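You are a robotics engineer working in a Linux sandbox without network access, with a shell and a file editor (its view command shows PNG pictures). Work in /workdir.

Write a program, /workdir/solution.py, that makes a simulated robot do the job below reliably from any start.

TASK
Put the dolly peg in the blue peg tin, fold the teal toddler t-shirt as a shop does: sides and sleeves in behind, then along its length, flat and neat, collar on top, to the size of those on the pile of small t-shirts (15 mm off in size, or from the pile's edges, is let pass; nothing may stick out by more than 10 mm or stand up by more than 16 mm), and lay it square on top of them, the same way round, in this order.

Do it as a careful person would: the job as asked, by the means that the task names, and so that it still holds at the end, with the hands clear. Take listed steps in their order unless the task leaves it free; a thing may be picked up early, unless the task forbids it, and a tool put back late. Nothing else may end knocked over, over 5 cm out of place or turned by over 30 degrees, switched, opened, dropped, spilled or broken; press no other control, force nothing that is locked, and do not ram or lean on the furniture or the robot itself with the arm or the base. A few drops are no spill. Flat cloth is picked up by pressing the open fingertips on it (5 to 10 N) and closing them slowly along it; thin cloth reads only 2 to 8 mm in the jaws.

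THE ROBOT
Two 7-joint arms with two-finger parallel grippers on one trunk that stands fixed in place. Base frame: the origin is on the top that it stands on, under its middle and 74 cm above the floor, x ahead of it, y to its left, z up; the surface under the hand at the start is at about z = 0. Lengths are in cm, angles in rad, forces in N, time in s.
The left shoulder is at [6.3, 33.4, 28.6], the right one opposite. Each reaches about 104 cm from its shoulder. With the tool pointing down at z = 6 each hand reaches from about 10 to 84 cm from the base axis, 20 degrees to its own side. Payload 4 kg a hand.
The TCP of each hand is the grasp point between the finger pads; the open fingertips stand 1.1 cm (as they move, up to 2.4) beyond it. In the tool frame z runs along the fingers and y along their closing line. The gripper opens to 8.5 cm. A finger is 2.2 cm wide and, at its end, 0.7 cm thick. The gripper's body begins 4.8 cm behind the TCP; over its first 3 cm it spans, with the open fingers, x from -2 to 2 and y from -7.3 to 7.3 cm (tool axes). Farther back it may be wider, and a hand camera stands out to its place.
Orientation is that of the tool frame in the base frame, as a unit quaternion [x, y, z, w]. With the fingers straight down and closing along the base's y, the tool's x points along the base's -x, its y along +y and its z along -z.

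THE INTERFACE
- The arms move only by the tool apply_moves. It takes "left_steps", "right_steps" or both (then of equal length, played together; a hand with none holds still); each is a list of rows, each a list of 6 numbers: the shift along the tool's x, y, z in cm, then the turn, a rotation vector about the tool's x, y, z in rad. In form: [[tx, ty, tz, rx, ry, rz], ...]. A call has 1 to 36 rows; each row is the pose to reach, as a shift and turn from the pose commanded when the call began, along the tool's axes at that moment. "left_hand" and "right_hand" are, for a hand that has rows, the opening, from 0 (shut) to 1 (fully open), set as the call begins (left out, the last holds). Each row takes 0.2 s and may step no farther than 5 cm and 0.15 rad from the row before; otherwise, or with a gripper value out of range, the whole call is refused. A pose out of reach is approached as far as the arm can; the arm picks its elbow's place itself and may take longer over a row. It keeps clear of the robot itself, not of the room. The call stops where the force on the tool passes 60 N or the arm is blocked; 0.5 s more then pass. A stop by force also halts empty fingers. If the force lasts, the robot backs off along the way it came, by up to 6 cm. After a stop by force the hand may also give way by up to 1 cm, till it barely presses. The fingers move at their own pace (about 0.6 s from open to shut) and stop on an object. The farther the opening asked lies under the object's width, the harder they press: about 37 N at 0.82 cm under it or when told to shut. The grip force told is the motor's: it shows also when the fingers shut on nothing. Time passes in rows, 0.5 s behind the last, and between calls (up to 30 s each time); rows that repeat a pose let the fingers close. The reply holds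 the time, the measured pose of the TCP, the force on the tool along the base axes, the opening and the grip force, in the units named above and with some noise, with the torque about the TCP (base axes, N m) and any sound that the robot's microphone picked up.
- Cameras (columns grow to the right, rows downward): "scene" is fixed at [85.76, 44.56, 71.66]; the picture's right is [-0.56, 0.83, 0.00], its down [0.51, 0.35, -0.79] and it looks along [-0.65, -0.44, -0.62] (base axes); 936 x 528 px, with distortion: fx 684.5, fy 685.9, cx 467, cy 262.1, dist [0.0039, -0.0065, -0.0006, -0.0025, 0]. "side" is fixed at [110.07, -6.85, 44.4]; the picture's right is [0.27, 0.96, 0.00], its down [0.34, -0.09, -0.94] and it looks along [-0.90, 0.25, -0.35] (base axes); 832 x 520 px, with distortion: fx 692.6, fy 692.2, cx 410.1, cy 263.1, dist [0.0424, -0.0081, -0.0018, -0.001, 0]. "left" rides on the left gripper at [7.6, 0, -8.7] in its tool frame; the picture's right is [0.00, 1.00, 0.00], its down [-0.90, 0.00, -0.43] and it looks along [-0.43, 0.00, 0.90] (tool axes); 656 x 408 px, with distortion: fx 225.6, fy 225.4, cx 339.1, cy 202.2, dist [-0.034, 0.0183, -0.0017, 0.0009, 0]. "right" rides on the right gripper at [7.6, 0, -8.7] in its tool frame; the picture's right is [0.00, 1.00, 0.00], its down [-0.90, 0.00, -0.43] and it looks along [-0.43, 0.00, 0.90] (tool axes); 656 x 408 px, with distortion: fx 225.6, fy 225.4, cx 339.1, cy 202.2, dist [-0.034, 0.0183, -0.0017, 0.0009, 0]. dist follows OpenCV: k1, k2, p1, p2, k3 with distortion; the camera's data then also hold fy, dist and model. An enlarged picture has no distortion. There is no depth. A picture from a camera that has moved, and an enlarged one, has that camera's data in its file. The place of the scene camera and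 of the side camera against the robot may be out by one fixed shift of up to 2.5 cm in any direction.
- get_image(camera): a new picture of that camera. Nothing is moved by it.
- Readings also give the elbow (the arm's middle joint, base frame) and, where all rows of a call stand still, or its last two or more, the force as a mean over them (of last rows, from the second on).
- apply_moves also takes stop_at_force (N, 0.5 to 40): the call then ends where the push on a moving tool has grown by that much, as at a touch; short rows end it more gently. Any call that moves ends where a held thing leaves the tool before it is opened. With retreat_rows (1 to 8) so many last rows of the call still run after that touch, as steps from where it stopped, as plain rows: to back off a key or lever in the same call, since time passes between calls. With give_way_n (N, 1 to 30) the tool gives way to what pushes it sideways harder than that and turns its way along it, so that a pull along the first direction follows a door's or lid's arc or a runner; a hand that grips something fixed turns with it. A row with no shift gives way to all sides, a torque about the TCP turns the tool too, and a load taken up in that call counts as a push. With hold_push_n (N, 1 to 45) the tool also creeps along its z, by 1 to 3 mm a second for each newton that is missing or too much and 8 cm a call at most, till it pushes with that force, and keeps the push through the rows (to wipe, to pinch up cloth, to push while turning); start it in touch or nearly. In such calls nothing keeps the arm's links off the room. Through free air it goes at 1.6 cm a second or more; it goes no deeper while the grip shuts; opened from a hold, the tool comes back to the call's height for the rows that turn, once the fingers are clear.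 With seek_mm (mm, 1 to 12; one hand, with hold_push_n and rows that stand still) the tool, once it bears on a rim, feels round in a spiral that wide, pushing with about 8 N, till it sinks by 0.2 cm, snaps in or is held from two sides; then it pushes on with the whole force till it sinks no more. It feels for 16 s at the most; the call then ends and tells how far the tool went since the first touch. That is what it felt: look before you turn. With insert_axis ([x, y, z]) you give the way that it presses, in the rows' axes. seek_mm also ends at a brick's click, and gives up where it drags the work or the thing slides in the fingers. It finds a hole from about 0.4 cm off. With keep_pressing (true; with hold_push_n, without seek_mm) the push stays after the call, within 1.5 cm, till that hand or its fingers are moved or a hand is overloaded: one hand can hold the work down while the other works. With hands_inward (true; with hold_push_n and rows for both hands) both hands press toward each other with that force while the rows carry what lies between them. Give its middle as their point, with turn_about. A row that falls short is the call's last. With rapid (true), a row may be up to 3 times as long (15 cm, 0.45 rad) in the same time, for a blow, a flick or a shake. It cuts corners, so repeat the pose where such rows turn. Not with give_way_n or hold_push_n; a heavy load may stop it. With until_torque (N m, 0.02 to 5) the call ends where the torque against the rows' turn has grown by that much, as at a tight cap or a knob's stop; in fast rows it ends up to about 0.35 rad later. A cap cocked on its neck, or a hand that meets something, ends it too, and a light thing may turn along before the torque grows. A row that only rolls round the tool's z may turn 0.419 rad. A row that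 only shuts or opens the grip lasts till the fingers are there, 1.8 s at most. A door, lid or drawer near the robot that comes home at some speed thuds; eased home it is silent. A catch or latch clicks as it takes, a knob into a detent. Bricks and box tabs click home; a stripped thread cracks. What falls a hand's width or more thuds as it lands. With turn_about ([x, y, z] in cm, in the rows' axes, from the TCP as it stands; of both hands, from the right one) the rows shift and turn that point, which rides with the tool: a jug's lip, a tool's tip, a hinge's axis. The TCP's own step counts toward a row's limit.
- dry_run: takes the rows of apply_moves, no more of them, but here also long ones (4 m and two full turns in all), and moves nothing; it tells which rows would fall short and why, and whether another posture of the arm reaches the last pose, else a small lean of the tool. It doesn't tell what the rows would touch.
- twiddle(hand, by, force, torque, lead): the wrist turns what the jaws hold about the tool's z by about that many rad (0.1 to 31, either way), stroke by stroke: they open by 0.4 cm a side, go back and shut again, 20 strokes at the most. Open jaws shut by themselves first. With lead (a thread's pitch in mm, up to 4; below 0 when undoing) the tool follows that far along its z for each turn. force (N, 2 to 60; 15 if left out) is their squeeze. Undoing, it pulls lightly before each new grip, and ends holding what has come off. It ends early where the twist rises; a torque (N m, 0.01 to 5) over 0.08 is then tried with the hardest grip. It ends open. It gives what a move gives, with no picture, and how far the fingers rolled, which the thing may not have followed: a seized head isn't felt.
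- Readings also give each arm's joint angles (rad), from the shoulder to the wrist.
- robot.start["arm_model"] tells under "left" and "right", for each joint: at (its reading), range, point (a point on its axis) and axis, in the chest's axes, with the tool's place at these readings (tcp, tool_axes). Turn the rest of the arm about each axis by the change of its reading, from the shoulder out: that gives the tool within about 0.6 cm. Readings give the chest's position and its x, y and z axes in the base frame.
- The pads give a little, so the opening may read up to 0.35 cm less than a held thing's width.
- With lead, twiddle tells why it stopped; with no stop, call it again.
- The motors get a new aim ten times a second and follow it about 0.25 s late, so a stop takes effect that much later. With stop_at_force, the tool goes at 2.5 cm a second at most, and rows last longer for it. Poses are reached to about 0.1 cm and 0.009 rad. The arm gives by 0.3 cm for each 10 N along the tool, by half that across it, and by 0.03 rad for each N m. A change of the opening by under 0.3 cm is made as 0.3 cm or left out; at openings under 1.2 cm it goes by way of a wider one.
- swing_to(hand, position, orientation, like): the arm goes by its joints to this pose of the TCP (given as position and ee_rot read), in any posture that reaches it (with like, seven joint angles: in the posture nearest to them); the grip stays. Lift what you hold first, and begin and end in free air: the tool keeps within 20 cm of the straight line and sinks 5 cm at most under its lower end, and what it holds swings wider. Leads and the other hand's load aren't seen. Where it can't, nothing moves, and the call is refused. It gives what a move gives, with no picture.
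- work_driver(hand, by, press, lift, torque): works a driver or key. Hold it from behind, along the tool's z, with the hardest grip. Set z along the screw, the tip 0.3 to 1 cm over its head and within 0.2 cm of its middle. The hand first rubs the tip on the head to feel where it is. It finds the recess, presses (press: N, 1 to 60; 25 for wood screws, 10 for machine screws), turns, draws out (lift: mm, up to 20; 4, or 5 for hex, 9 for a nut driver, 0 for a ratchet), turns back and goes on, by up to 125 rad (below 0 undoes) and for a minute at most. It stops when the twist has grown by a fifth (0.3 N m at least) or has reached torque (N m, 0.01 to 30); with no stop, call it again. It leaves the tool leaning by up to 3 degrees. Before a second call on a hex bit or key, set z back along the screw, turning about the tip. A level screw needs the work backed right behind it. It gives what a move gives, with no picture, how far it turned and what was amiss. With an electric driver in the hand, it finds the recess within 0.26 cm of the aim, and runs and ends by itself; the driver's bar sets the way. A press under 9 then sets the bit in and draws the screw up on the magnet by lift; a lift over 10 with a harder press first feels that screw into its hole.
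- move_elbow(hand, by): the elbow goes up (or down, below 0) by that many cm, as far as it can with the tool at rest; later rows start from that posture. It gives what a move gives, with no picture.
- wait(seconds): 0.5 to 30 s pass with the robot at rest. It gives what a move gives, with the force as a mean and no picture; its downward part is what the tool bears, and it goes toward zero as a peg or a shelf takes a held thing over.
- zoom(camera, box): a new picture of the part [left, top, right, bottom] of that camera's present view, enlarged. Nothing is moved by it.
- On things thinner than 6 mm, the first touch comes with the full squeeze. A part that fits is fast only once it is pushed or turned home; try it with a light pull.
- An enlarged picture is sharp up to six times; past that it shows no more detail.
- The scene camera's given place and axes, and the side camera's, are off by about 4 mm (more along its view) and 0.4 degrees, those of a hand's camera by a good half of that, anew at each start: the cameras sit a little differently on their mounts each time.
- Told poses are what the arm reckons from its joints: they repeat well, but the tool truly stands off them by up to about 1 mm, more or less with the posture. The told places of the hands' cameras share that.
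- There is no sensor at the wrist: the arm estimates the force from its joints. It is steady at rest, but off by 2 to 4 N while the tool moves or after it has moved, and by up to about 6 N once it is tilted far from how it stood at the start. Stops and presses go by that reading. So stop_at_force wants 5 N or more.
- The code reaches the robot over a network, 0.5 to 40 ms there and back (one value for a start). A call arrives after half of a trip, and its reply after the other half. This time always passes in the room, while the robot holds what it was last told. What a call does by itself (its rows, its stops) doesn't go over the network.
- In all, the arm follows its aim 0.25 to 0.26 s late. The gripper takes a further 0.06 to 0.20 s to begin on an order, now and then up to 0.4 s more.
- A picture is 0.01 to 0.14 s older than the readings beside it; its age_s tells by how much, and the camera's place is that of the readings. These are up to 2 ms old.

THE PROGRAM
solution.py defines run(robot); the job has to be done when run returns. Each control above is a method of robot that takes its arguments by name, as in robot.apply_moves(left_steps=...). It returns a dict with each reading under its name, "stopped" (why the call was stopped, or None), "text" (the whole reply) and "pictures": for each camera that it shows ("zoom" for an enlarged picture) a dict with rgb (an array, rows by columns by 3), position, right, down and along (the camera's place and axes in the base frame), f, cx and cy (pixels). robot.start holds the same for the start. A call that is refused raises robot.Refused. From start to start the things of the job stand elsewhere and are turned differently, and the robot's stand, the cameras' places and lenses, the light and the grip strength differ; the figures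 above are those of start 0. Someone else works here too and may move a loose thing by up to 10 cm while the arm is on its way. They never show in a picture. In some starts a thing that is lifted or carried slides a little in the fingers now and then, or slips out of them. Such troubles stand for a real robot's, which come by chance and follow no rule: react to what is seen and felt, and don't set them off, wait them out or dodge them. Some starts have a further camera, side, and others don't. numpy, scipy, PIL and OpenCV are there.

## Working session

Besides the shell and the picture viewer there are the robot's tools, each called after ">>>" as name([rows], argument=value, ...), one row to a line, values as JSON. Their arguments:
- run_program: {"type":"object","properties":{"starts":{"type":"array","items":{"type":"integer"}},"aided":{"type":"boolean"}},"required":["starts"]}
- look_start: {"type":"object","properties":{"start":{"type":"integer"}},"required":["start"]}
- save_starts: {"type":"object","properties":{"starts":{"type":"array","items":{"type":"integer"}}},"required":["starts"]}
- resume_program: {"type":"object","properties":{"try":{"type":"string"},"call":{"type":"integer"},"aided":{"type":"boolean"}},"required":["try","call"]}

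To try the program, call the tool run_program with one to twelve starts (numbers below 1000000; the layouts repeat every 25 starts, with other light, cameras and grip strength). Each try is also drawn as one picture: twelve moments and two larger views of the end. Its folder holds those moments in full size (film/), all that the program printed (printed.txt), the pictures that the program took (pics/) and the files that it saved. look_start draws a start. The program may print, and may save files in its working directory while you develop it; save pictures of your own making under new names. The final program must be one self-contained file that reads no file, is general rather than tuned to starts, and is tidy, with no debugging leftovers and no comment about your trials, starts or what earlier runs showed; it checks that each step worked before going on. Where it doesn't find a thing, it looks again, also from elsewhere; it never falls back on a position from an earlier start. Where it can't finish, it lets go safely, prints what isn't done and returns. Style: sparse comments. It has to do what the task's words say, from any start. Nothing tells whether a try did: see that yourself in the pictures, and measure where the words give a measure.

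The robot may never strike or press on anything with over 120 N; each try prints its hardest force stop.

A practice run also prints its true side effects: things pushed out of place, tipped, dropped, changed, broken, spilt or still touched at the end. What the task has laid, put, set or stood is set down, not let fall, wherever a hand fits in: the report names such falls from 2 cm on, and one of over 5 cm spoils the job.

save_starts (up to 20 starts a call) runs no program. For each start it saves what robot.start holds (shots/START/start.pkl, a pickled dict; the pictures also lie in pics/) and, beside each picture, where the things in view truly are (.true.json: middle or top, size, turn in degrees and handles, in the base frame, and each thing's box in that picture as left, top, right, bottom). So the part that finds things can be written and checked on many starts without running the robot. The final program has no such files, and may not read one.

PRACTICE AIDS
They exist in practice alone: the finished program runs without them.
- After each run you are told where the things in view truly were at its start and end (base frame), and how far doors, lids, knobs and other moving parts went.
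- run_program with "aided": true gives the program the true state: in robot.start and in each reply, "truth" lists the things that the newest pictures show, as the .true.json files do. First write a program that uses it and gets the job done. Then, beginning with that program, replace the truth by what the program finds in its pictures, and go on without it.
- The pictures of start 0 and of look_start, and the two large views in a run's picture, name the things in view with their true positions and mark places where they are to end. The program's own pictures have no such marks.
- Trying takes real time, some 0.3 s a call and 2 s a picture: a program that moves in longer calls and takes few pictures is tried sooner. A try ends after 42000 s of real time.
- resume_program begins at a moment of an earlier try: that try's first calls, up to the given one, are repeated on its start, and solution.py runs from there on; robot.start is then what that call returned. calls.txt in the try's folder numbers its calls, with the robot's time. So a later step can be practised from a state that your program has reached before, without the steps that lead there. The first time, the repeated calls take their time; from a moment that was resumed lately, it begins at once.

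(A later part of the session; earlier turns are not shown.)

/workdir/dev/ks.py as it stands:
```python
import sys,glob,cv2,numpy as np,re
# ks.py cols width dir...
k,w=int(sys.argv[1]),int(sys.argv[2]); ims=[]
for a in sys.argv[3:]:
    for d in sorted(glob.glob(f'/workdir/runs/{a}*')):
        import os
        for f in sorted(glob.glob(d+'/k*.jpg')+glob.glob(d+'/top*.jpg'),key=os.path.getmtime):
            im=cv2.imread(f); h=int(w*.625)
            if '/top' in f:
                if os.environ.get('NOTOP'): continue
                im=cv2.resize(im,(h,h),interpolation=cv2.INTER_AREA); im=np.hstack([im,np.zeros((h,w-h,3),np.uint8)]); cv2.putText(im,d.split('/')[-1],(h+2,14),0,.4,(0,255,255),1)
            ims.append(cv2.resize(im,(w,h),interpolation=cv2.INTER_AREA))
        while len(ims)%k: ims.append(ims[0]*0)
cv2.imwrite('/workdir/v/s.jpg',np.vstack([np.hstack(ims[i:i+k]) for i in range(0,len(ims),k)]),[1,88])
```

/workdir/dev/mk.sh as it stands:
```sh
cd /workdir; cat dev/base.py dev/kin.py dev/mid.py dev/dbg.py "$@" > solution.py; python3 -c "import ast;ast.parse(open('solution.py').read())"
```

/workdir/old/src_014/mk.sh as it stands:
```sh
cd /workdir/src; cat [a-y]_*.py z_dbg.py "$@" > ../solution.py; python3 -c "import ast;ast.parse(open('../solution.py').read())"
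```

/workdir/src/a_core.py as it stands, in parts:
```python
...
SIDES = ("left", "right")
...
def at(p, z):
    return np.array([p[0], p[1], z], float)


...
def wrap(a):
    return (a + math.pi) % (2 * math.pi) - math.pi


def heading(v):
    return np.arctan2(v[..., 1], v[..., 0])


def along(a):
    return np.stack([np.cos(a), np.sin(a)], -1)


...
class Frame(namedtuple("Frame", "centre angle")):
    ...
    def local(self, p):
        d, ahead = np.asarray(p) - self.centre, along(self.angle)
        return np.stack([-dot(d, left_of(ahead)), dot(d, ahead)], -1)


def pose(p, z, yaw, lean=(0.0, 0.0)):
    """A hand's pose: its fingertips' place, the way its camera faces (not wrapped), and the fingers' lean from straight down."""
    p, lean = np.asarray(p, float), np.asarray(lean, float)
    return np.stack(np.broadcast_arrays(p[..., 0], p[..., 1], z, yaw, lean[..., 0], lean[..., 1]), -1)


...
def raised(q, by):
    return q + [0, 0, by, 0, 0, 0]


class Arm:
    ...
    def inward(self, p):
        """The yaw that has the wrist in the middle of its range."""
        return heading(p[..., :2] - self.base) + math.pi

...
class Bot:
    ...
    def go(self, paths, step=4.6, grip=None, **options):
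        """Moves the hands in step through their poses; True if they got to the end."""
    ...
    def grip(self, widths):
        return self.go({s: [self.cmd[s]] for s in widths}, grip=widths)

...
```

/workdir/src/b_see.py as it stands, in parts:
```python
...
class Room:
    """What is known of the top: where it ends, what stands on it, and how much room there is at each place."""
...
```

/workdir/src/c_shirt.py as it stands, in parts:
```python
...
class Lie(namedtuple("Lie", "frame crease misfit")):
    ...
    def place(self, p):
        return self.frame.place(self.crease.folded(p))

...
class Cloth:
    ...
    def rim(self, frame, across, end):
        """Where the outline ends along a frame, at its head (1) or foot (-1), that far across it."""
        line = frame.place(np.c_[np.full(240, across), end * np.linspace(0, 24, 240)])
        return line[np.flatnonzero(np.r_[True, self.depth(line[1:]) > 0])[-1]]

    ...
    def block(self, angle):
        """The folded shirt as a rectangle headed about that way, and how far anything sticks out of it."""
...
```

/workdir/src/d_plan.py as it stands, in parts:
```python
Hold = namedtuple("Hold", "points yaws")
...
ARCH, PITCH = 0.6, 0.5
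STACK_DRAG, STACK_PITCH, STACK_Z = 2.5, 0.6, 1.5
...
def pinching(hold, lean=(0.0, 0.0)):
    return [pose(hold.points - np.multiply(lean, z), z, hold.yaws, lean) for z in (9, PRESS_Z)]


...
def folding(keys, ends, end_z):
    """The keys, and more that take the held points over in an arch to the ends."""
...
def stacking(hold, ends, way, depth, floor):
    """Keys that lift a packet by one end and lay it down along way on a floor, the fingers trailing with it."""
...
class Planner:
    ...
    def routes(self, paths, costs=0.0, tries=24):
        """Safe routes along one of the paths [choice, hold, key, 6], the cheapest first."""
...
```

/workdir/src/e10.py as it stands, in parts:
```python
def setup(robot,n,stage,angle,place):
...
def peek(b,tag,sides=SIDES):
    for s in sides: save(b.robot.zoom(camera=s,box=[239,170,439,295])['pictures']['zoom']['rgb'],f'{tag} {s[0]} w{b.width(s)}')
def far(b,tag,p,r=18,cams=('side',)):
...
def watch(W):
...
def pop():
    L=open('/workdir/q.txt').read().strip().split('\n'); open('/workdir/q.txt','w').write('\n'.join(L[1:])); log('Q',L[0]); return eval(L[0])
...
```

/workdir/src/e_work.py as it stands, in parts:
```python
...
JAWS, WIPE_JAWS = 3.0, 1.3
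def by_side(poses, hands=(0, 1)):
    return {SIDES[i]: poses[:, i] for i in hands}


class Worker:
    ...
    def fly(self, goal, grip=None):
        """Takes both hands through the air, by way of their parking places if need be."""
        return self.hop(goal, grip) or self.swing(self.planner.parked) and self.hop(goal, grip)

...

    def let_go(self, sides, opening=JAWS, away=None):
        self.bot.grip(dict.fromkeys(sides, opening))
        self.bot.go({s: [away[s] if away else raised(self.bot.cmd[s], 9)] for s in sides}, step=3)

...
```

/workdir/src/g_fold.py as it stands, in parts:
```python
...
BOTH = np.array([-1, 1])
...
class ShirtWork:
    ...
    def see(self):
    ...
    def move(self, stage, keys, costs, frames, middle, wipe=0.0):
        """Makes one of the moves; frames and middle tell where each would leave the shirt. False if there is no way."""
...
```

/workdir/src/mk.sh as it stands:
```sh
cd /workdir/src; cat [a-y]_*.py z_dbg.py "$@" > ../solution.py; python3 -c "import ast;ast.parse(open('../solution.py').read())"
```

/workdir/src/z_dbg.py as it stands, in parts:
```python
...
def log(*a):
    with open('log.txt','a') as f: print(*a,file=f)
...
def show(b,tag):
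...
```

View /workdir/v/s.jpg

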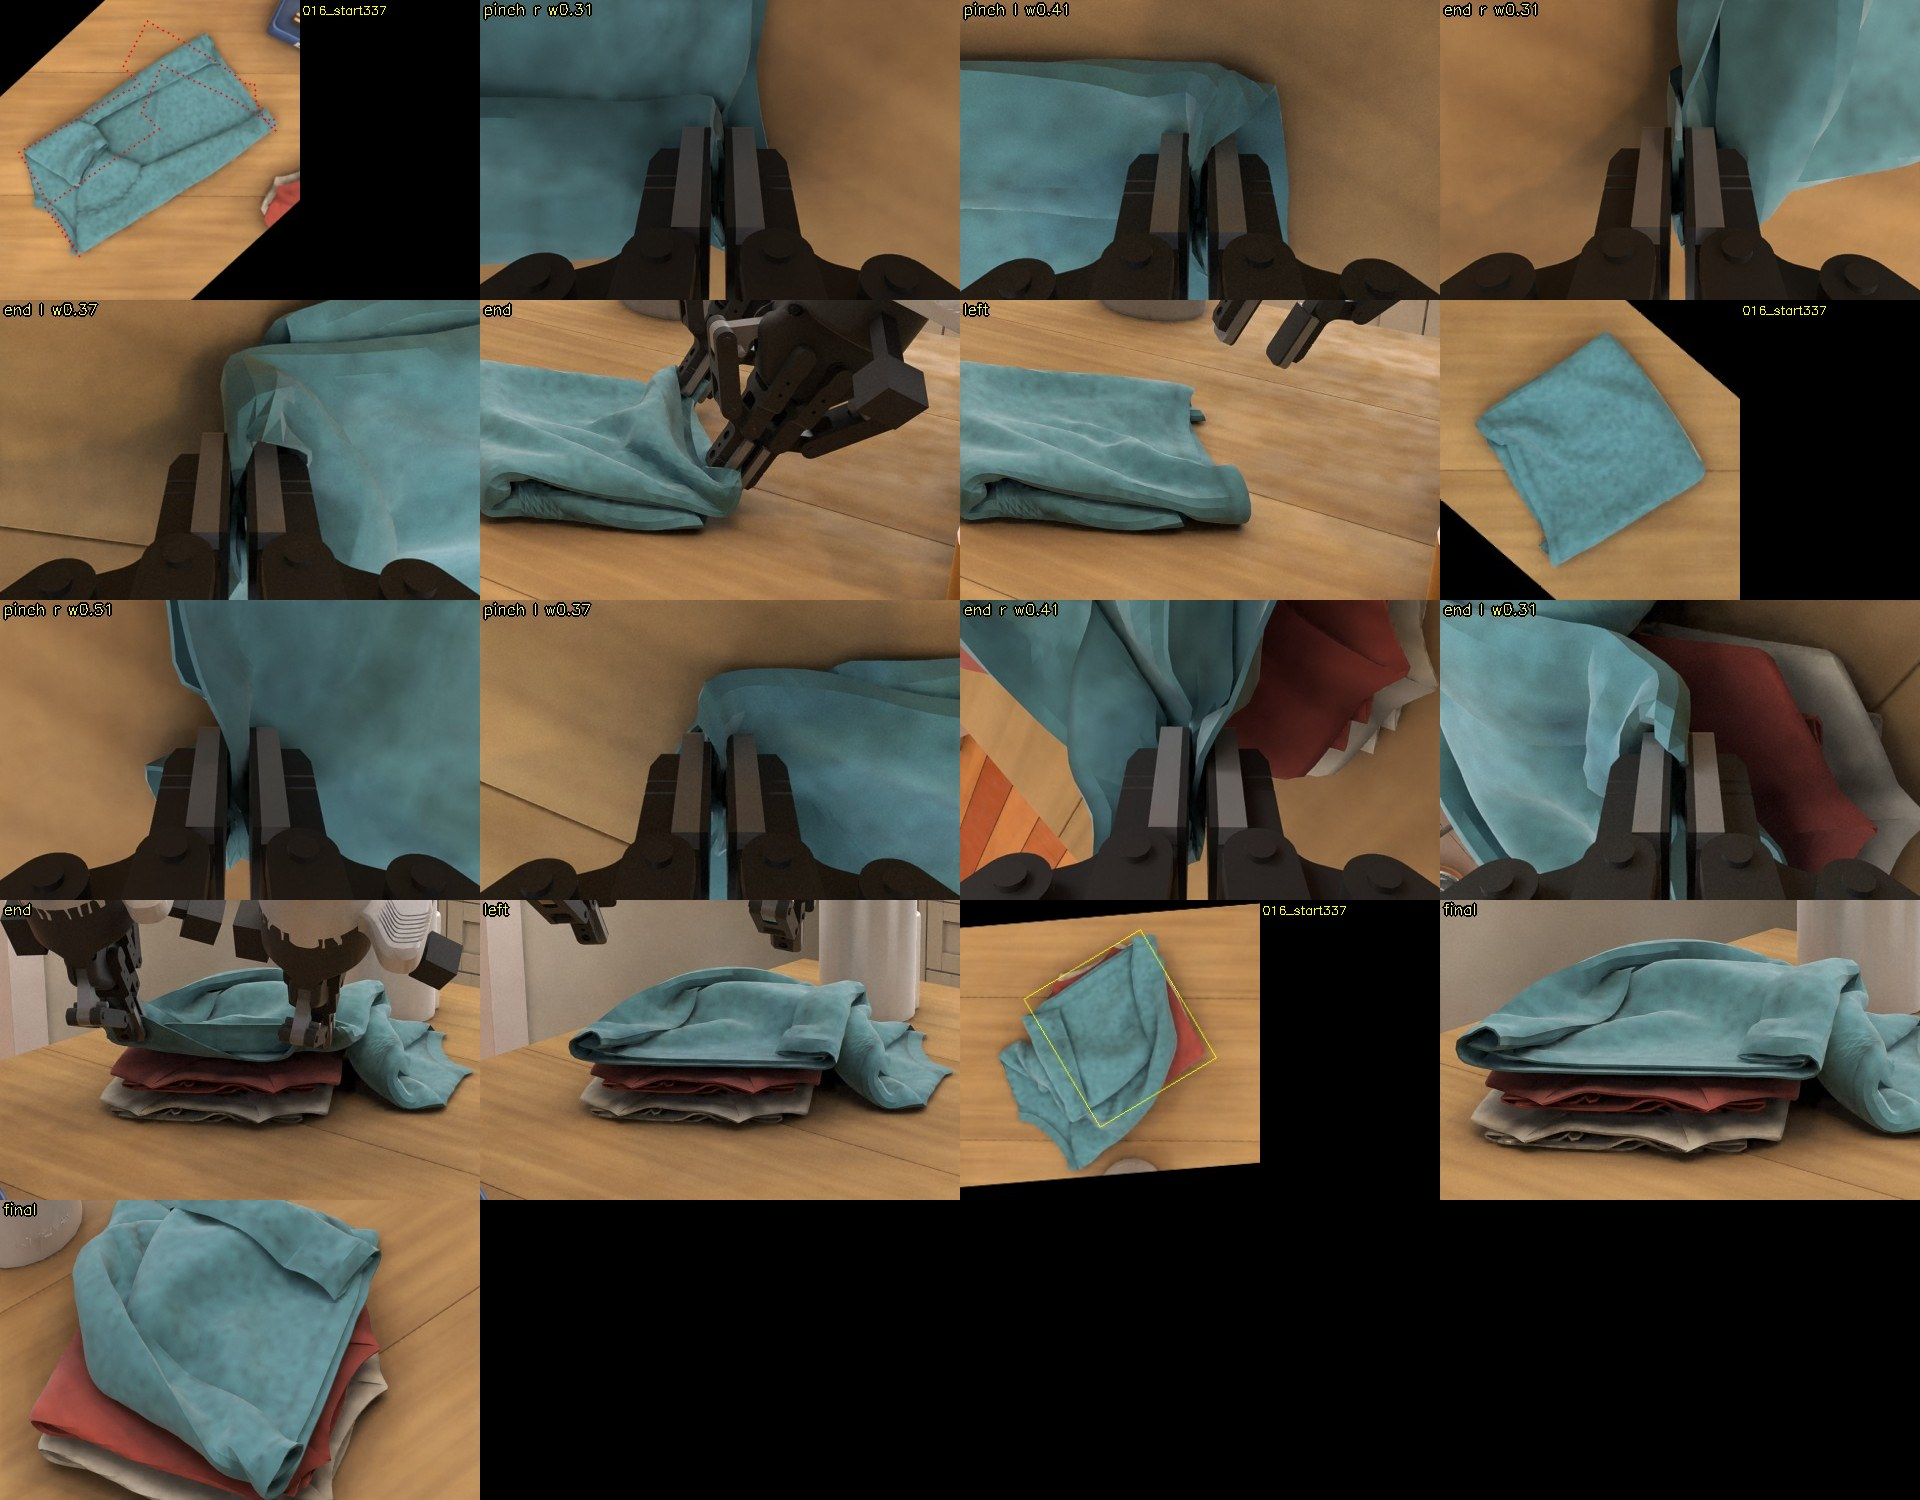

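```bash
cd /workdir; cat > src/x1.txt <<'E'
SLACK=3.5
def experiment(robot):
    global JAWS
    P=dict(short=3.1,hin=0.8,cin=1.3,jaws=4.0,gx=7.2,loss=2.0,pitch=0.6,z=1.5,foldz=2.0,fpitch=0.5); P.update(pop())
    G=globals(); G.update(STACK_PITCH=P['pitch'],STACK_Z=P['z'],PITCH=P['fpitch'])
    W,S=setup(robot,337,'strip',123,(40.7,-1)); watch(W); b=W.bot
    c=S.see(); blk=c.block(S.angle); f=blk.frame; gx=P['gx']
    hem=np.array([c.rim(f,k*gx,-1) for k in BOTH]); sh=f.local(np.array([c.rim(f,k*gx,1) for k in BOTH])); log('hem',f.local(hem),'shoulders',sh)
    hold=Hold(hem+P['hin']*along(f.angle),f.angle+math.pi/2)
    level=sh[:,1].min()
    ends=f.place(np.c_[gx*BOTH,[level-P['short']]*2])
    S.move('packet',folding(pinching(hold),ends,P['foldz']),0.0,f,(0,10))
    c=S.see(); blk=c.block(S.angle); far(b,'packet',at(blk.frame.centre,1),14,('side','scene'))
    log('rims',f.local(np.array([c.rim(blk.frame,k*gx,1) for k in BOTH])))
    hold=Hold(f.place(sh-(0,P['cin'])),f.angle+math.pi/2); JAWS=P['jaws']
    depth=blk.frame.local(hold.points)[:,1].mean()+blk.size[1]/2
    ends=S.pile.frame.place(np.c_[-gx*BOTH,np.full(2,depth-blk.size[1]/2-P['loss'])])
    S.move('stacked',stacking(hold,ends,along(S.pile.frame.angle),depth-P['loss'],Room.LOW),0.0,S.pile.frame,(0,0))
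    c=S.see(); far(W.bot,'final',at(S.pile.frame.centre,4),14,('side','scene'))
E
sed -i 's/def let_go(self, sides, opening=JAWS, away=None):/def let_go(self, sides, opening=3.0, away=None):/' src/e_work.py
echo "{}" > q.txt; sh src/mk.sh e9.py e10.py x1.txt
```

```text
(no output)
```

>>> resume_program(try="015_start337", call=133, aided=true)

```text
start 337: the program ran to its end; ended at 314 s after 53 calls; force stops 0; side effects: none; picture: runs/017_start337/film.png
truly, at the start (base frame, cm): dolly peg middle [47.3, -39.7, 0.8], turned -67.0 degrees; peg tin top [59.9, -29.5, 0.4], turned -115.0 degrees; teal toddler t-shirt middle [38.8, -4.7, 2.3], its own corners (two of the hem, then the upper outer ends) [[30.9, -9.2, 0.2], [39.3, -12.7, 1.5], [46.7, -11.5, 1.1], [32.5, 4.0, 0.1]], the middle of its top edge [50.1, -4.8, 1.5], 24% lying open; folded red t-shirt middle [29.1, -31.1, 3.0], turned -59.0 degrees; folded cream t-shirt middle [29.8, -31.5, 1.0], turned -61.0 degrees; blue peg tin middle [59.9, -29.5, 1.8], turned -115.0 degrees
truly, at the end (base frame, cm): dolly peg middle [59.8, -29.5, 1.2], turned -116.0 degrees; peg tin top [59.9, -29.5, 0.4], turned -115.0 degrees; teal toddler t-shirt middle [23.4, -26.3, 3.9], its own corners (two of the hem, then the upper outer ends) [[31.4, -22.4, 5.3], [37.4, -33.6, 5.4], [24.5, -21.0, 2.5], [20.0, -20.6, 0.5]], the middle of its top edge [14.0, -18.6, 0.3], 38% lying open; brown carton back top flap middle [43.4, 56.5, 1.1], turned to 0.0 degrees (shut 90.0, open 0.0); brown carton right top flap middle [43.0, 53.0, 0.4], turned to -0.0 degrees (shut 90.0, open 0.0); brown carton back wall middle [34.5, 56.5, 1.1], turned to 178.0 degrees (shut 90.0, open 0.0); brown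 carton right wall middle [34.5, 53.0, 0.4], turned to 2.0 degrees (shut 90.0, open 0.0); green tape gun middle [37.9, 34.2, 2.9], turned 5.0 degrees; brown carton right bottom flap middle [26.0, 53.0, 0.4], turned to -0.0 degrees (shut 90.0, open 0.0); brown carton back bottom flap middle [25.6, 56.5, 1.1], turned to 0.0 degrees (shut 90.0, open 0.0); brown carton front top flap middle [43.4, 71.5, 0.2], turned to 0.0 degrees (shut 90.0, open 0.0); brown carton left top flap middle [43.0, 75.0, 0.8], turned to 0.0 degrees (shut 90.0, open 0.0); brown carton left wall middle [34.5, 75.0, 0.8], turned to 2.0 degrees (shut 90.0, open 0.0); brown carton left bottom flap middle [26.0, 75.0, 0.8], turned to 0.0 degrees (shut 90.0, open 0.0)
truly, parts that move: brown carton back top flap turns from 90 (shut) to 0 (open) degrees: 0 at the start, 0 to 0 on the way, 0 at the end; brown carton right top flap turns from 90 (shut) to 0 (open) degrees: -0 at the start, -0 to -0 on the way, -0 at the end; brown carton back wall turns from 90 (shut) to 0 (open) degrees: 178 at the start, 178 to 178 on the way, 178 at the end; brown carton right wall turns from 90 (shut) to 0 (open) degrees: 2 at the start, 2 to 2 on the way, 2 at the end; brown carton right bottom flap turns from 90 (shut) to 0 (open) degrees: -0 at the start, -0 to -0 on the way, -0 at the end; brown carton back bottom flap turns from 90 (shut) to 0 (open) degrees: 0 at the start, 0 to 0 on the way, 0 at the end; brown carton front top flap turns from 90 (shut) to 0 (open) degrees: 0 at the start, 0 to 0 on the way, 0 at the end; brown carton left top flap turns from 90 (shut) to 0 (open) degrees: 0 at the start, 0 to 0 on the way, 0 at the end
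```

```bash
cd /workdir; grep -v joints runs/017_start337/log.txt | cut -c1-300; python3 dev/ks.py 4 480 017
```

```text
Q {}
variant None
[    4r 258.8s] SEE 1 strip  | l [46.0, 51.0, 28.4] w2.96 g0.0 F[-0.5, 0.7, -0.8] | r [36.2, -5.1, 48.2] w8.53 g0.0 F[-0.7, 0.1, 0.5]
        tee [[55.1,-12.8,1.2],[47.4,-20.5,1.5],[40.5,8.2,1.1],[34.8,9.6,1.3]] neck [28.4,11.9,0.3] top 3.3 open 0.61
        area 726 print 0 block [40.8, -0.8] 123.1 size [19.4, 38.7] ragged 1.3 | true centre [40.7, -0.7, 0.8] size None yaw None
        lie [37.1, -3.9] 124 crease 178.3 4.9 misfit 0.79
hem [[ -7.2        -20.48535565]
 [  7.2        -18.9790795 ]] shoulders [[-7.2        17.87447699]
 [ 7.2        16.9707113 ]]
MOVE packet
[   31r 270.0s]  pinch True {'right': [45.49, -21.27, 0.05, 3.72, 0.04, 0.03], 'left': [56.72, -12.14, 0.05, 3.72, -0.05, -0.03]}  | l [57.0, -12.1, 2.9] w0.37 g19.9 F[-1.3, 1.1, 5.6] | r [45.2, -21.3, 2.8] w0.27 g19.6 F[-1.9, 0.8, 8.2]
        tee [[55.5,-13.0,1.5],[47.1,-20.2,2.1],[40.9,7.3,1.1],[35.3,8.9,1.3]] neck [28.9,11.3,0.3] top 3.3 open 0.6
[   68r 273.7s]  carry True {'right': [27.15, 6.84, 2.0, 3.72, 0.32, -0.4], 'left': [39.21, 14.7, 2.0, 3.72, 0.19, -0.44]}  | l [38.9, 15.8, 4.2] w0.31 g19.8 F[-1.5, 0.0, -0.3] | r [26.3, 7.7, 4.2] w0.27 g19.5 F[1.6, 0.4, 1.4]
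        tee [[37.7,14.3,3.0],[28.5,8.5,3.7],[40.9,7.5,0.8],[35.2,9.0,0.9]] neck [28.8,11.3,0.3] top 4.3 open 0.3
   -> packet angle 123 place [35.3, 7.5] took 87r
[   96r 283.5s] SEE 2 packet  | l [30.7, 11.5, 48.1] w8.53 g0.1 F[0.0, -1.1, -0.9] | r [45.8, -51.1, 28.4] w2.96 g0.0 F[-0.9, 0.3, 0.5]
        tee [[37.8,15.9,0.6],[27.0,9.5,1.1],[40.9,7.4,1.0],[35.2,8.9,0.9]] neck [28.8,11.3,0.3] top 4.1 open 0.31
        area 355 print 0 block [36.3, 6.4] 122.6 size [19.4, 20.0] ragged 0.3 | true centre [37.2, 4.8, 1.3] size None yaw None
rims [[-6.90229924 17.08235949]
 [ 7.48825255 15.95080966]]
MOVE stacked
[  132r 295.1s]  pinch True {'right': [25.68, 9.1, 0.05, 3.72, 0.05, 0.03], 'left': [38.23, 16.21, 0.05, 3.72, -0.05, -0.03]}  | l [38.7, 16.1, 3.1] w0.27 g19.8 F[1.0, -1.8, 15.1] | r [25.6, 9.1, 3.1] w0.2 g18.4 F[0.6, -2.6, 12.0]
        tee [[37.4,16.1,0.4],[26.3,10.0,0.2],[40.3,8.6,0.9],[34.6,10.2,0.8]] neck [28.3,12.6,0.2] top 4.2 open 0.3
[  206r 303.7s]  carry True {'right': [37.51, -34.38, 5.8, 5.32, -0.52, -0.27], 'left': [30.1, -22.04, 5.8, 5.17, -0.6, -0.44]}  | l [31.5, -21.1, 7.6] w0.24 g20.3 F[-0.6, -0.6, 0.3] | r [38.5, -33.9, 7.8] w0.2 g17.8 F[0.1, -0.4, 0.8]
        tee [[30.0,-23.3,6.3],[36.5,-33.9,5.6],[24.6,-21.1,2.4],[20.0,-20.6,0.5]] neck [14.0,-18.6,0.3] top 7.8 open 0.36
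   -> stacked angle 31 place [29.0, -31.1] took 134r
[  236r 313.9s] SEE 3 stacked  | l [45.9, 51.0, 28.4] w3.03 g0.1 F[-0.1, -0.3, 0.3] | r [25.2, -31.4, 48.4] w8.53 g0.2 F[0.1, 0.2, 0.2]
        tee [[31.4,-22.4,5.3],[37.4,-33.6,5.4],[24.5,-21.0,2.5],[20.0,-20.6,0.5]] neck [14.0,-18.6,0.3] top 7.8 open 0.38
        area 396 print 0 block [26.8, -27.8] -7.3 size [17.5, 26.0] ragged 5.0 | true centre [23.4, -26.3, 3.9] size None yaw None
        corners vs pile [[6.1, 5.7], [2.1, -5.2], [-14.0, -6.0], [-10.0, 4.8]]
end 238
```

View /workdir/v/s.jpg

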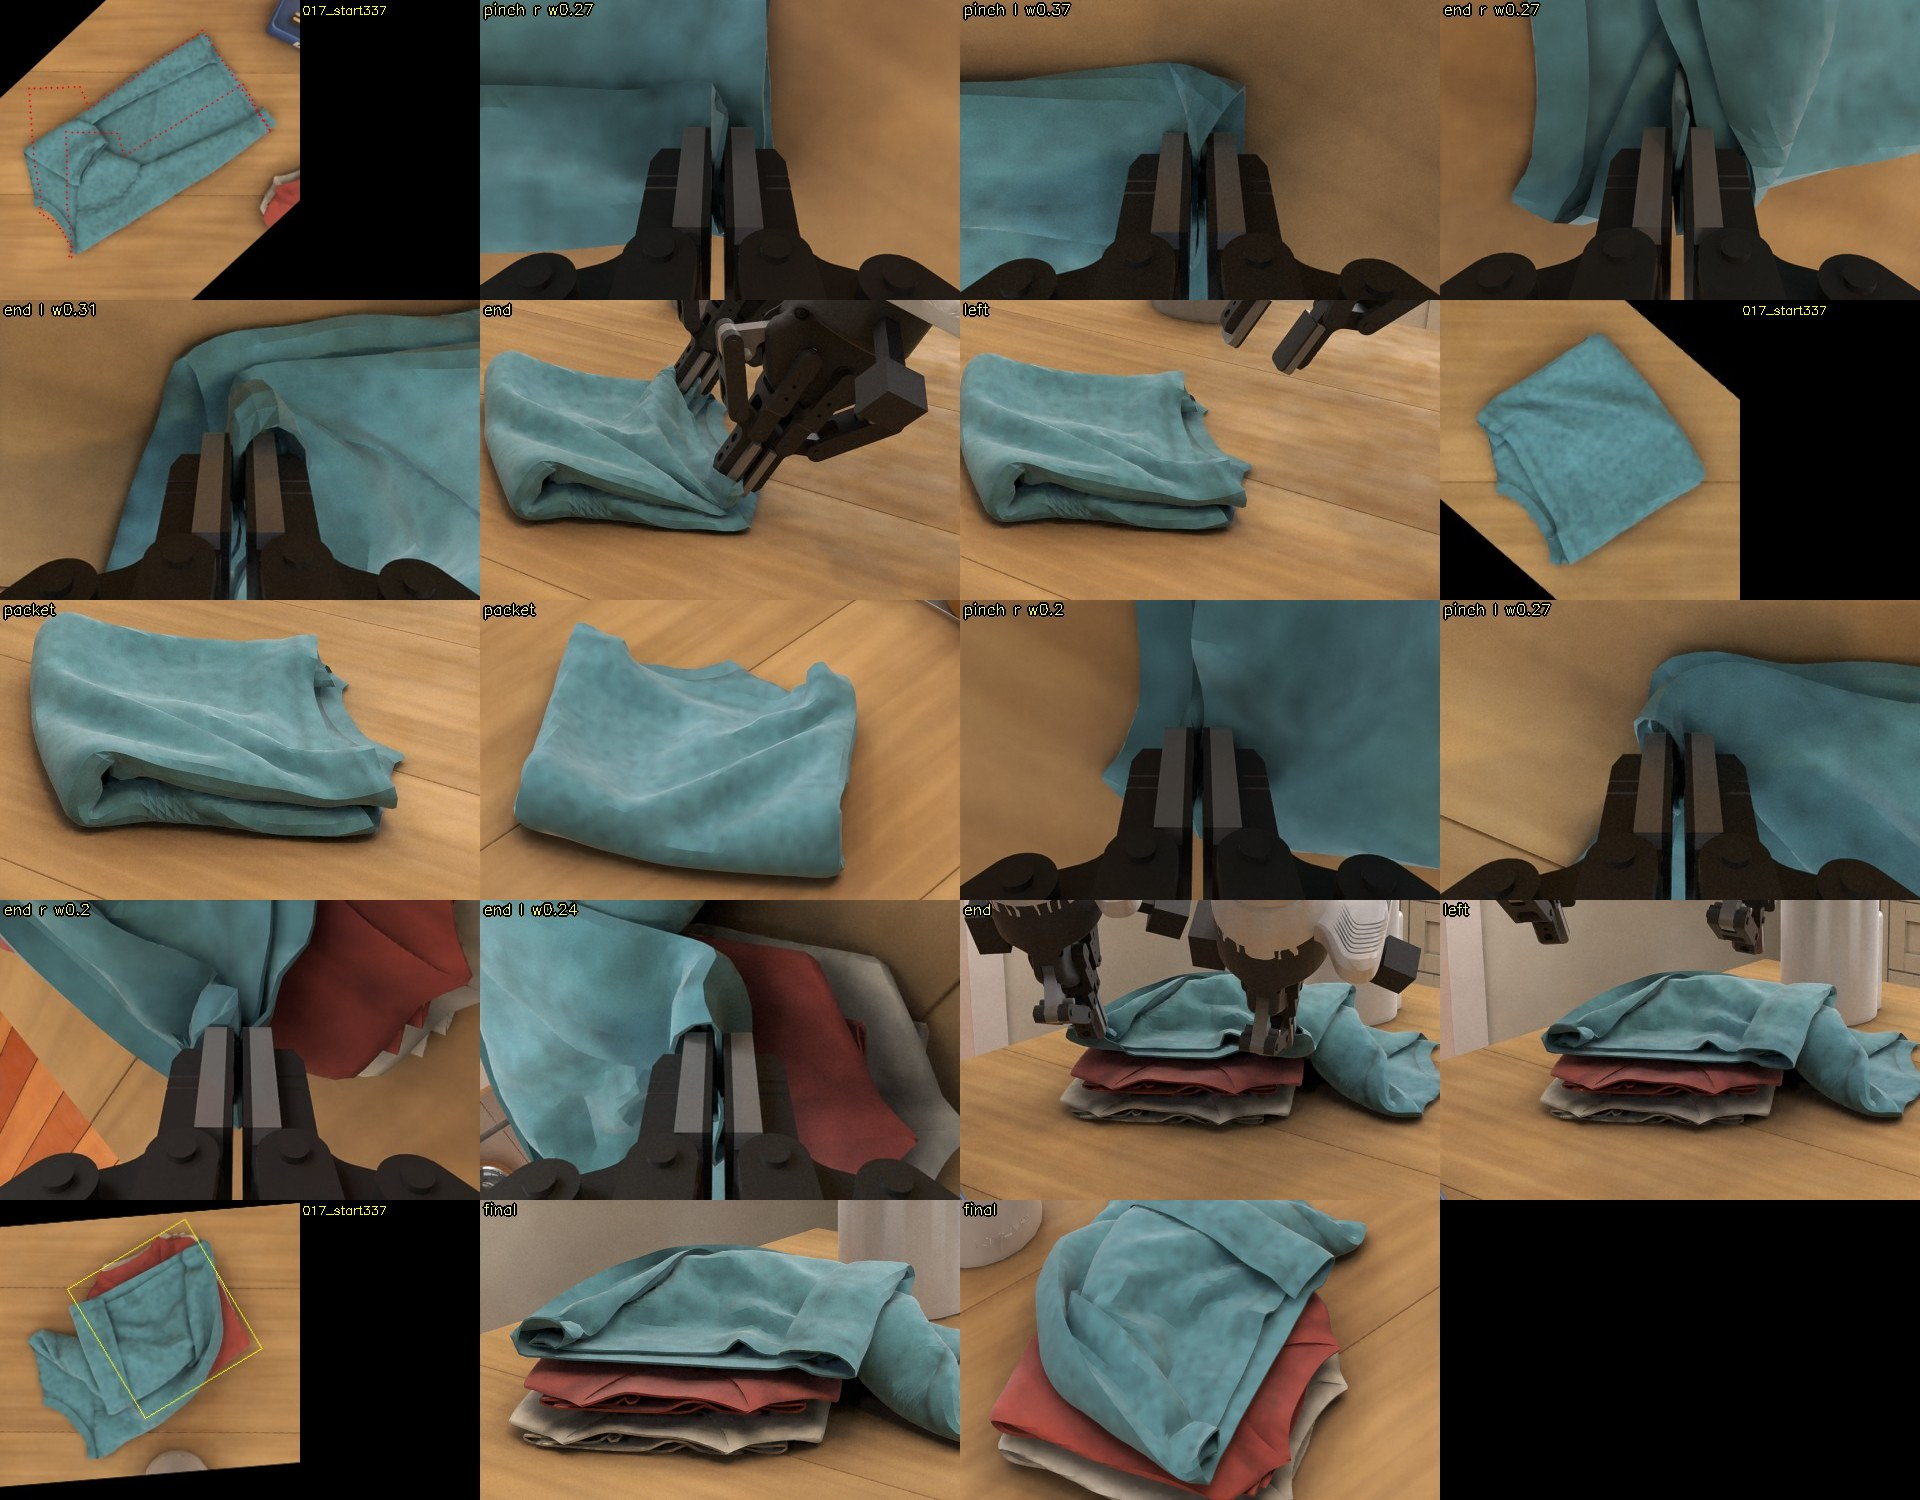

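```bash
cd /workdir; sed -n '130,175p' runs/017_start337/calls.txt | cut -c1-100 | tr '\n' ';'; cat > src/x1.txt <<'E'
SLACK=3.5
def try_pinch(W,S,f,pts,out,V,lift=5):
    b=W.bot; qs=[]
    for p,o,v in zip(pts,out,V):
        lean=-o*v['lean']; c=p-o*v['inset']
        qs.append([pose(c-lean*z,z+v['z'],heading(o)+v.get('yaw',math.pi/2),lean) for z in (9,0,lift)])
    r=next(S.planner.routes(np.array(qs)[None]),None)
    if r is None: log('no route'); return
    W.fly(r.poses[0],{SIDES[h]:v['jaws'] for h,v in zip(r.hands,V)}); P=by_side(r.poses,r.hands); log('V',dict(zip(P,V)))
    b.go({s:[raised(p[1],2)] for s,p in P.items()}); b.go({s:[p[1]] for s,p in P.items()},step=.8); show(b,'down'); peek(b,'down',P)
    b.grip(dict.fromkeys(P,0)); show(b,'shut'); peek(b,'shut',P)
    b.go({s:[p[2]] for s,p in P.items()},step=2); show(b,'lift'); far(b,'lift',at(pts.mean(0),3),14); peek(b,'lift',P)
    b.go({s:[raised(p[1],1)] for s,p in P.items()},step=2); b.grip(dict.fromkeys(P,3)); b.go({s:[p[0]] for s,p in P.items()},step=3); far(b,'left',at(pts.mean(0),3),14)
def experiment(robot):
    W,S=setup(robot,337,'packet',123,(36.3,6.4)); b=W.bot
    for V in pop():
        c=S.see(); blk=c.block(S.angle); f=blk.frame; gx=7.2
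        pts=np.array([c.rim(f,k*gx,1) for k in BOTH]); log('rims',f.local(pts))
        try_pinch(W,S,f,pts,[along(f.angle)]*2,V)
    c=S.see(); blk=c.block(S.angle); f=blk.frame
    s='right'; y=-blk.size[1]/2+2.5
    for x in (-7,0,7):
        p=f.place([x,y]); i=b.arm[s].inward(p); yaw=i+wrap(2*(f.angle-i))/2
        g=S.planner.parked.copy(); g[1]=pose(p,9,yaw); W.fly(g,{s:2.5}); b.go({s:[pose(p,0.3,yaw)]},step=1.5); show(b,'press'); b.go({s:[pose(p,9,yaw)]}); show(b,'pressed')
    S.see(); far(b,'patted',at(f.centre,1),14,('side','scene'))
E
echo "[[dict(lean=.4,inset=1.3,jaws=4,z=.4),dict(lean=.25,inset=1.5,jaws=4,z=.1)],[dict(lean=.1,inset=3,jaws=4,z=.1),dict(lean=0,inset=2.5,jaws=3.5,z=.1,yaw=0)]]" > q.txt; sh src/mk.sh e9.py e10.py x1.txt
```

```text
130 250.1 s dry_run;131 255.0 s apply_moves;132 255.1 s get_image;133 255.1 s zoom;134 255.4 s dry_run;135 258.8 s apply_moves;136 258.8 s get_image;137 258.9 s zoom;138 261.1 s dry_run;139 266.8 s apply_moves;140 266.8 s dry_run;141 267.7 s apply_moves;142 268.9 s apply_moves;143 270.0 s apply_moves;144 270.0 s zoom;145 270.1 s zoom;146 273.7 s apply_moves;147 273.7 s get_image;148 273.8 s get_image;149 273.8 s zoom;150 273.9 s zoom;151 273.9 s zoom;152 275.1 s apply_moves;153 277.2 s apply_moves;154 277.2 s zoom;155 277.4 s dry_run;156 283.5 s apply_moves;157 283.6 s get_image;158 283.6 s zoom;159 283.7 s zoom;160 283.7 s zoom;161 286.4 s dry_run;162 291.9 s apply_moves;163 291.9 s dry_run;164 292.8 s apply_moves;165 294.0 s apply_moves;166 295.1 s apply_moves;167 295.1 s zoom;168 295.2 s zoom;169 300.7 s apply_moves;170 300.7 s get_image;171 300.8 s get_image;172 303.7 s apply_moves;173 303.7 s get_image;174 303.8 s get_image;175 303.8 s zoom;
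```

>>> resume_program(try="017_start337", call=158, aided=true)

```text
start 337: the program ran to its end; ended at 363 s after 68 calls; force stops 0; side effects: none; picture: runs/018_start337/film.png
truly, at the start (base frame, cm): dolly peg middle [47.3, -39.7, 0.8], turned -67.0 degrees; peg tin top [59.9, -29.5, 0.4], turned -115.0 degrees; teal toddler t-shirt middle [38.8, -4.7, 2.3], its own corners (two of the hem, then the upper outer ends) [[30.9, -9.2, 0.2], [39.3, -12.7, 1.5], [46.7, -11.5, 1.1], [32.5, 4.0, 0.1]], the middle of its top edge [50.1, -4.8, 1.5], 24% lying open; folded red t-shirt middle [29.1, -31.1, 3.0], turned -59.0 degrees; folded cream t-shirt middle [29.8, -31.5, 1.0], turned -61.0 degrees; blue peg tin middle [59.9, -29.5, 1.8], turned -115.0 degrees
truly, at the end (base frame, cm): dolly peg middle [59.8, -29.5, 1.2], turned -116.0 degrees; peg tin top [59.9, -29.5, 0.4], turned -115.0 degrees; teal toddler t-shirt middle [34.8, 7.4, 1.1], its own corners (two of the hem, then the upper outer ends) [[37.2, 18.3, 1.0], [24.5, 12.6, 0.3], [38.6, 9.9, 1.2], [33.6, 12.1, 0.6]], the middle of its top edge [26.3, 13.6, 0.2], 31% lying open; brown carton back top flap middle [43.4, 56.5, 1.1], turned to 0.0 degrees (shut 90.0, open 0.0); brown carton right top flap middle [43.0, 53.0, 0.4], turned to -0.0 degrees (shut 90.0, open 0.0); brown carton back wall middle [34.5, 56.5, 1.1], turned to 178.0 degrees (shut 90.0, open 0.0); brown carton right wall middle [34.5, 53.0, 0.4], turned to 2.0 degrees (shut 90.0, open 0.0); green tape gun middle [37.9, 34.2, 2.9], turned 5.0 degrees; brown carton right bottom flap middle [26.0, 53.0, 0.4], turned to -0.0 degrees (shut 90.0, open 0.0); brown carton back bottom flap middle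 [25.6, 56.5, 1.1], turned to 0.0 degrees (shut 90.0, open 0.0); brown carton front top flap middle [43.4, 71.5, 0.2], turned to 0.0 degrees (shut 90.0, open 0.0); brown carton left top flap middle [43.0, 75.0, 0.8], turned to 0.0 degrees (shut 90.0, open 0.0); brown carton left wall middle [34.5, 75.0, 0.8], turned to 2.0 degrees (shut 90.0, open 0.0); brown carton left bottom flap middle [26.0, 75.0, 0.8], turned to 0.0 degrees (shut 90.0, open 0.0)
truly, parts that move: brown carton back top flap turns from 90 (shut) to 0 (open) degrees: 0 at the start, 0 to 0 on the way, 0 at the end; brown carton right top flap turns from 90 (shut) to 0 (open) degrees: -0 at the start, -0 to -0 on the way, -0 at the end; brown carton back wall turns from 90 (shut) to 0 (open) degrees: 178 at the start, 178 to 178 on the way, 178 at the end; brown carton right wall turns from 90 (shut) to 0 (open) degrees: 2 at the start, 2 to 2 on the way, 2 at the end; brown carton right bottom flap turns from 90 (shut) to 0 (open) degrees: -0 at the start, -0 to -0 on the way, -0 at the end; brown carton back bottom flap turns from 90 (shut) to 0 (open) degrees: 0 at the start, 0 to 0 on the way, 0 at the end; brown carton front top flap turns from 90 (shut) to 0 (open) degrees: 0 at the start, 0 to 0 on the way, 0 at the end; brown carton left top flap turns from 90 (shut) to 0 (open) degrees: 0 at the start, 0 to 0 on the way, 0 at the end
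```

```bash
cd /workdir; grep -v joints runs/018_start337/log.txt | cut -c1-300; python3 dev/ks.py 5 384 018
```

```text
variant None
Q [[dict(lean=.4,inset=1.3,jaws=4,z=.4),dict(lean=.25,inset=1.5,jaws=4,z=.1)],[dict(lean=.1,inset=3,jaws=4,z=.1),dict(lean=0,inset=2.5,jaws=3.5,z=.1,yaw=0)]]
[   90r 287.3s] SEE 1 packet  | l [31.8, 10.3, 48.1] w8.53 g0.1 F[-0.6, 1.0, -0.2] | r [46.0, -51.0, 28.4] w2.96 g0.1 F[-0.6, -0.7, 0.6]
        tee [[37.8,15.9,0.6],[27.0,9.5,1.1],[40.9,7.4,1.0],[35.2,8.9,0.9]] neck [28.8,11.3,0.3] top 4.1 open 0.31
        area 354 print 0 block [36.4, 6.4] 122.6 size [19.4, 19.9] ragged 0.2 | true centre [37.2, 4.8, 1.3] size None yaw None
rims [[-7.2         8.53556485]
 [ 7.2         7.53138075]]
V {'right': {'lean': 0.4, 'inset': 1.3, 'jaws': 4, 'z': 0.4}, 'left': {'lean': 0.25, 'inset': 1.5, 'jaws': 4, 'z': 0.1}}
[  110r 300.0s] down  | l [38.7, 15.9, 2.7] w4.22 g2.3 F[-3.5, 1.2, 11.1] | r [26.0, 9.5, 3.0] w4.05 g0.0 F[0.5, -0.8, 3.3]
        tee [[37.8,15.9,0.4],[26.9,9.5,0.6],[40.9,7.4,1.0],[35.2,9.0,0.9]] neck [28.8,11.3,0.3] top 4.2 open 0.3
[  134r 302.0s] shut  | l [39.0, 15.6, 2.9] w0.61 g12.9 F[0.2, -2.0, 11.8] | r [26.1, 9.5, 3.0] w0.44 g19.8 F[1.1, -1.3, 4.1]
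        tee [[38.5,15.0,1.2],[27.2,9.2,0.9],[40.8,8.0,0.9],[35.0,9.5,0.9]] neck [28.8,11.1,0.6] top 4.2 open 0.3
[  155r 304.0s] lift  | l [38.2, 16.9, 7.4] w0.54 g12.2 F[-0.4, -0.6, -0.8] | r [24.9, 11.1, 7.8] w0.37 g19.6 F[1.0, -0.1, 0.6]
        tee [[37.6,16.2,5.7],[26.0,10.9,5.7],[39.2,9.6,1.0],[33.5,11.3,1.5]] neck [27.7,12.6,4.1] top 6.9 open 0.3
[  200r 317.5s] SEE 2 packet  | l [31.9, 9.4, 48.1] w8.53 g0.1 F[0.1, -0.8, -0.4] | r [46.0, -51.1, 28.4] w2.96 g0.0 F[-0.2, -0.9, 0.0]
        tee [[37.2,18.2,1.2],[24.8,11.8,1.9],[39.2,9.5,1.0],[33.5,11.1,1.0]] neck [27.0,13.4,0.2] top 4.2 open 0.3
        area 351 print 0 block [34.7, 8.6] 120.3 size [19.5, 19.9] ragged 0.4 | true centre [35.4, 7.0, 1.2] size None yaw None
rims [[-7.2         7.93305439]
 [ 7.2         7.63179916]]
V {'left': {'lean': 0.1, 'inset': 3, 'jaws': 4, 'z': 0.1}, 'right': {'lean': 0, 'inset': 2.5, 'jaws': 3.5, 'z': 0.1, 'yaw': 0}}
[  224r 325.8s] down  | l [25.9, 9.4, 2.7] w4.28 g2.1 F[-0.1, 0.1, 7.4] | r [38.4, 16.8, 2.9] w3.47 g0.6 F[-0.3, 0.5, 3.7]
        tee [[37.1,18.2,0.7],[24.8,11.8,0.2],[39.2,9.5,1.0],[33.5,11.1,0.9]] neck [27.0,13.3,0.2] top 4.2 open 0.3
[  259r 328.0s] shut  | l [26.1, 9.2, 3.0] w0.92 g17.5 F[0.5, -0.3, 11.8] | r [38.4, 16.8, 3.1] w0.85 g19.4 F[-1.2, -0.4, 6.8]
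        tee [[37.2,18.5,0.6],[25.8,10.3,0.3],[39.1,9.8,1.0],[33.8,11.9,0.5]] neck [27.2,12.9,0.3] top 4.3 open 0.28
[  277r 329.2s] lift  | l [25.6, 9.9, 7.5] w0.85 g16.0 F[1.6, 1.1, -0.6] | r [38.3, 16.6, 7.6] w0.75 g18.1 F[-1.9, -1.1, -0.1]
        tee [[37.3,18.3,5.1],[25.4,10.9,4.4],[38.2,10.6,1.3],[33.7,13.1,2.5]] neck [26.8,12.8,2.5] top 7.7 open 0.27
[  316r 338.1s] SEE 3 packet  | l [30.3, 11.6, 48.1] w8.47 g0.2 F[0.6, -0.5, -0.9] | r [46.0, -51.1, 28.4] w3.03 g0.1 F[-0.5, 0.6, -0.7]
        tee [[37.1,18.4,0.8],[24.5,12.6,0.3],[38.6,10.0,1.2],[33.6,12.2,0.6]] neck [26.3,13.6,0.2] top 4.1 open 0.3
        area 346 print 0 block [34.0, 9.0] 120.5 size [19.5, 19.6] ragged 0.3 | true centre [34.8, 7.5, 1.2] size None yaw None
[  327r 345.5s] press  | l [46.0, 51.0, 28.4] w8.47 g0.1 F[0.1, -1.9, -1.1] | r [31.8, -0.7, 3.2] w2.58 g0.6 F[0.1, -1.0, 11.1]
        tee [[37.1,18.4,0.8],[24.5,12.6,0.3],[38.5,9.9,1.2],[33.6,12.2,0.6]] neck [26.2,13.6,0.2] top 4.1 open 0.3
[  334r 346.5s] pressed  | l [46.0, 51.0, 28.4] w8.47 g0.2 F[0.0, -2.0, -1.1] | r [31.8, -0.8, 11.5] w2.55 g0.1 F[0.1, 1.1, 0.0]
        tee [[37.1,18.4,0.8],[24.5,12.6,0.3],[38.5,10.0,1.2],[33.6,12.2,0.6]] neck [26.3,13.6,0.2] top 4.1 open 0.31
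[  341r 351.8s] press  | l [46.0, 51.0, 28.4] w8.47 g0.0 F[0.0, -1.9, -1.2] | r [37.8, 2.8, 3.0] w2.55 g0.2 F[-0.5, -1.0, 5.9]
        tee [[37.2,18.4,0.9],[24.5,12.6,0.3],[38.6,9.8,1.2],[33.6,12.0,0.7]] neck [26.3,13.6,0.2] top 4.1 open 0.31
[  348r 352.7s] pressed  | l [46.0, 51.0, 28.4] w8.47 g0.1 F[0.0, -2.0, -1.2] | r [37.9, 2.8, 11.5] w2.55 g0.0 F[0.2, -0.3, -0.1]
        tee [[37.1,18.4,0.8],[24.5,12.6,0.3],[38.6,9.9,1.2],[33.6,12.1,0.6]] neck [26.3,13.6,0.2] top 4.1 open 0.31
[  359r 358.0s] press  | l [46.0, 51.0, 28.4] w8.47 g0.2 F[0.0, -1.9, -1.2] | r [43.9, 6.3, 3.1] w2.55 g0.2 F[0.2, -0.7, 5.6]
        tee [[37.3,18.3,1.1],[24.5,12.6,0.3],[38.6,9.9,1.2],[33.6,12.1,0.7]] neck [26.3,13.6,0.2] top 3.5 open 0.31
[  367r 359.1s] pressed  | l [46.0, 51.0, 28.4] w8.47 g0.0 F[0.0, -1.9, -1.2] | r [43.9, 6.2, 11.5] w2.55 g0.0 F[0.4, 0.0, 0.8]
        tee [[37.2,18.3,1.0],[24.5,12.6,0.3],[38.6,9.9,1.2],[33.6,12.1,0.6]] neck [26.3,13.6,0.2] top 3.6 open 0.31
[  371r 362.9s] SEE 4 packet  | l [46.0, 51.0, 28.4] w8.47 g0.1 F[0.0, -1.9, -1.2] | r [31.1, 3.1, 48.3] w8.47 g0.0 F[-0.6, 0.1, -0.6]
        tee [[37.2,18.3,1.0],[24.5,12.6,0.3],[38.6,9.9,1.2],[33.6,12.1,0.6]] neck [26.3,13.6,0.2] top 3.6 open 0.31
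        area 359 print 0 block [34.0, 8.6] 119.1 size [19.6, 20.1] ragged 0.4 | true centre [34.8, 7.4, 1.1] size None yaw None
end 373
```

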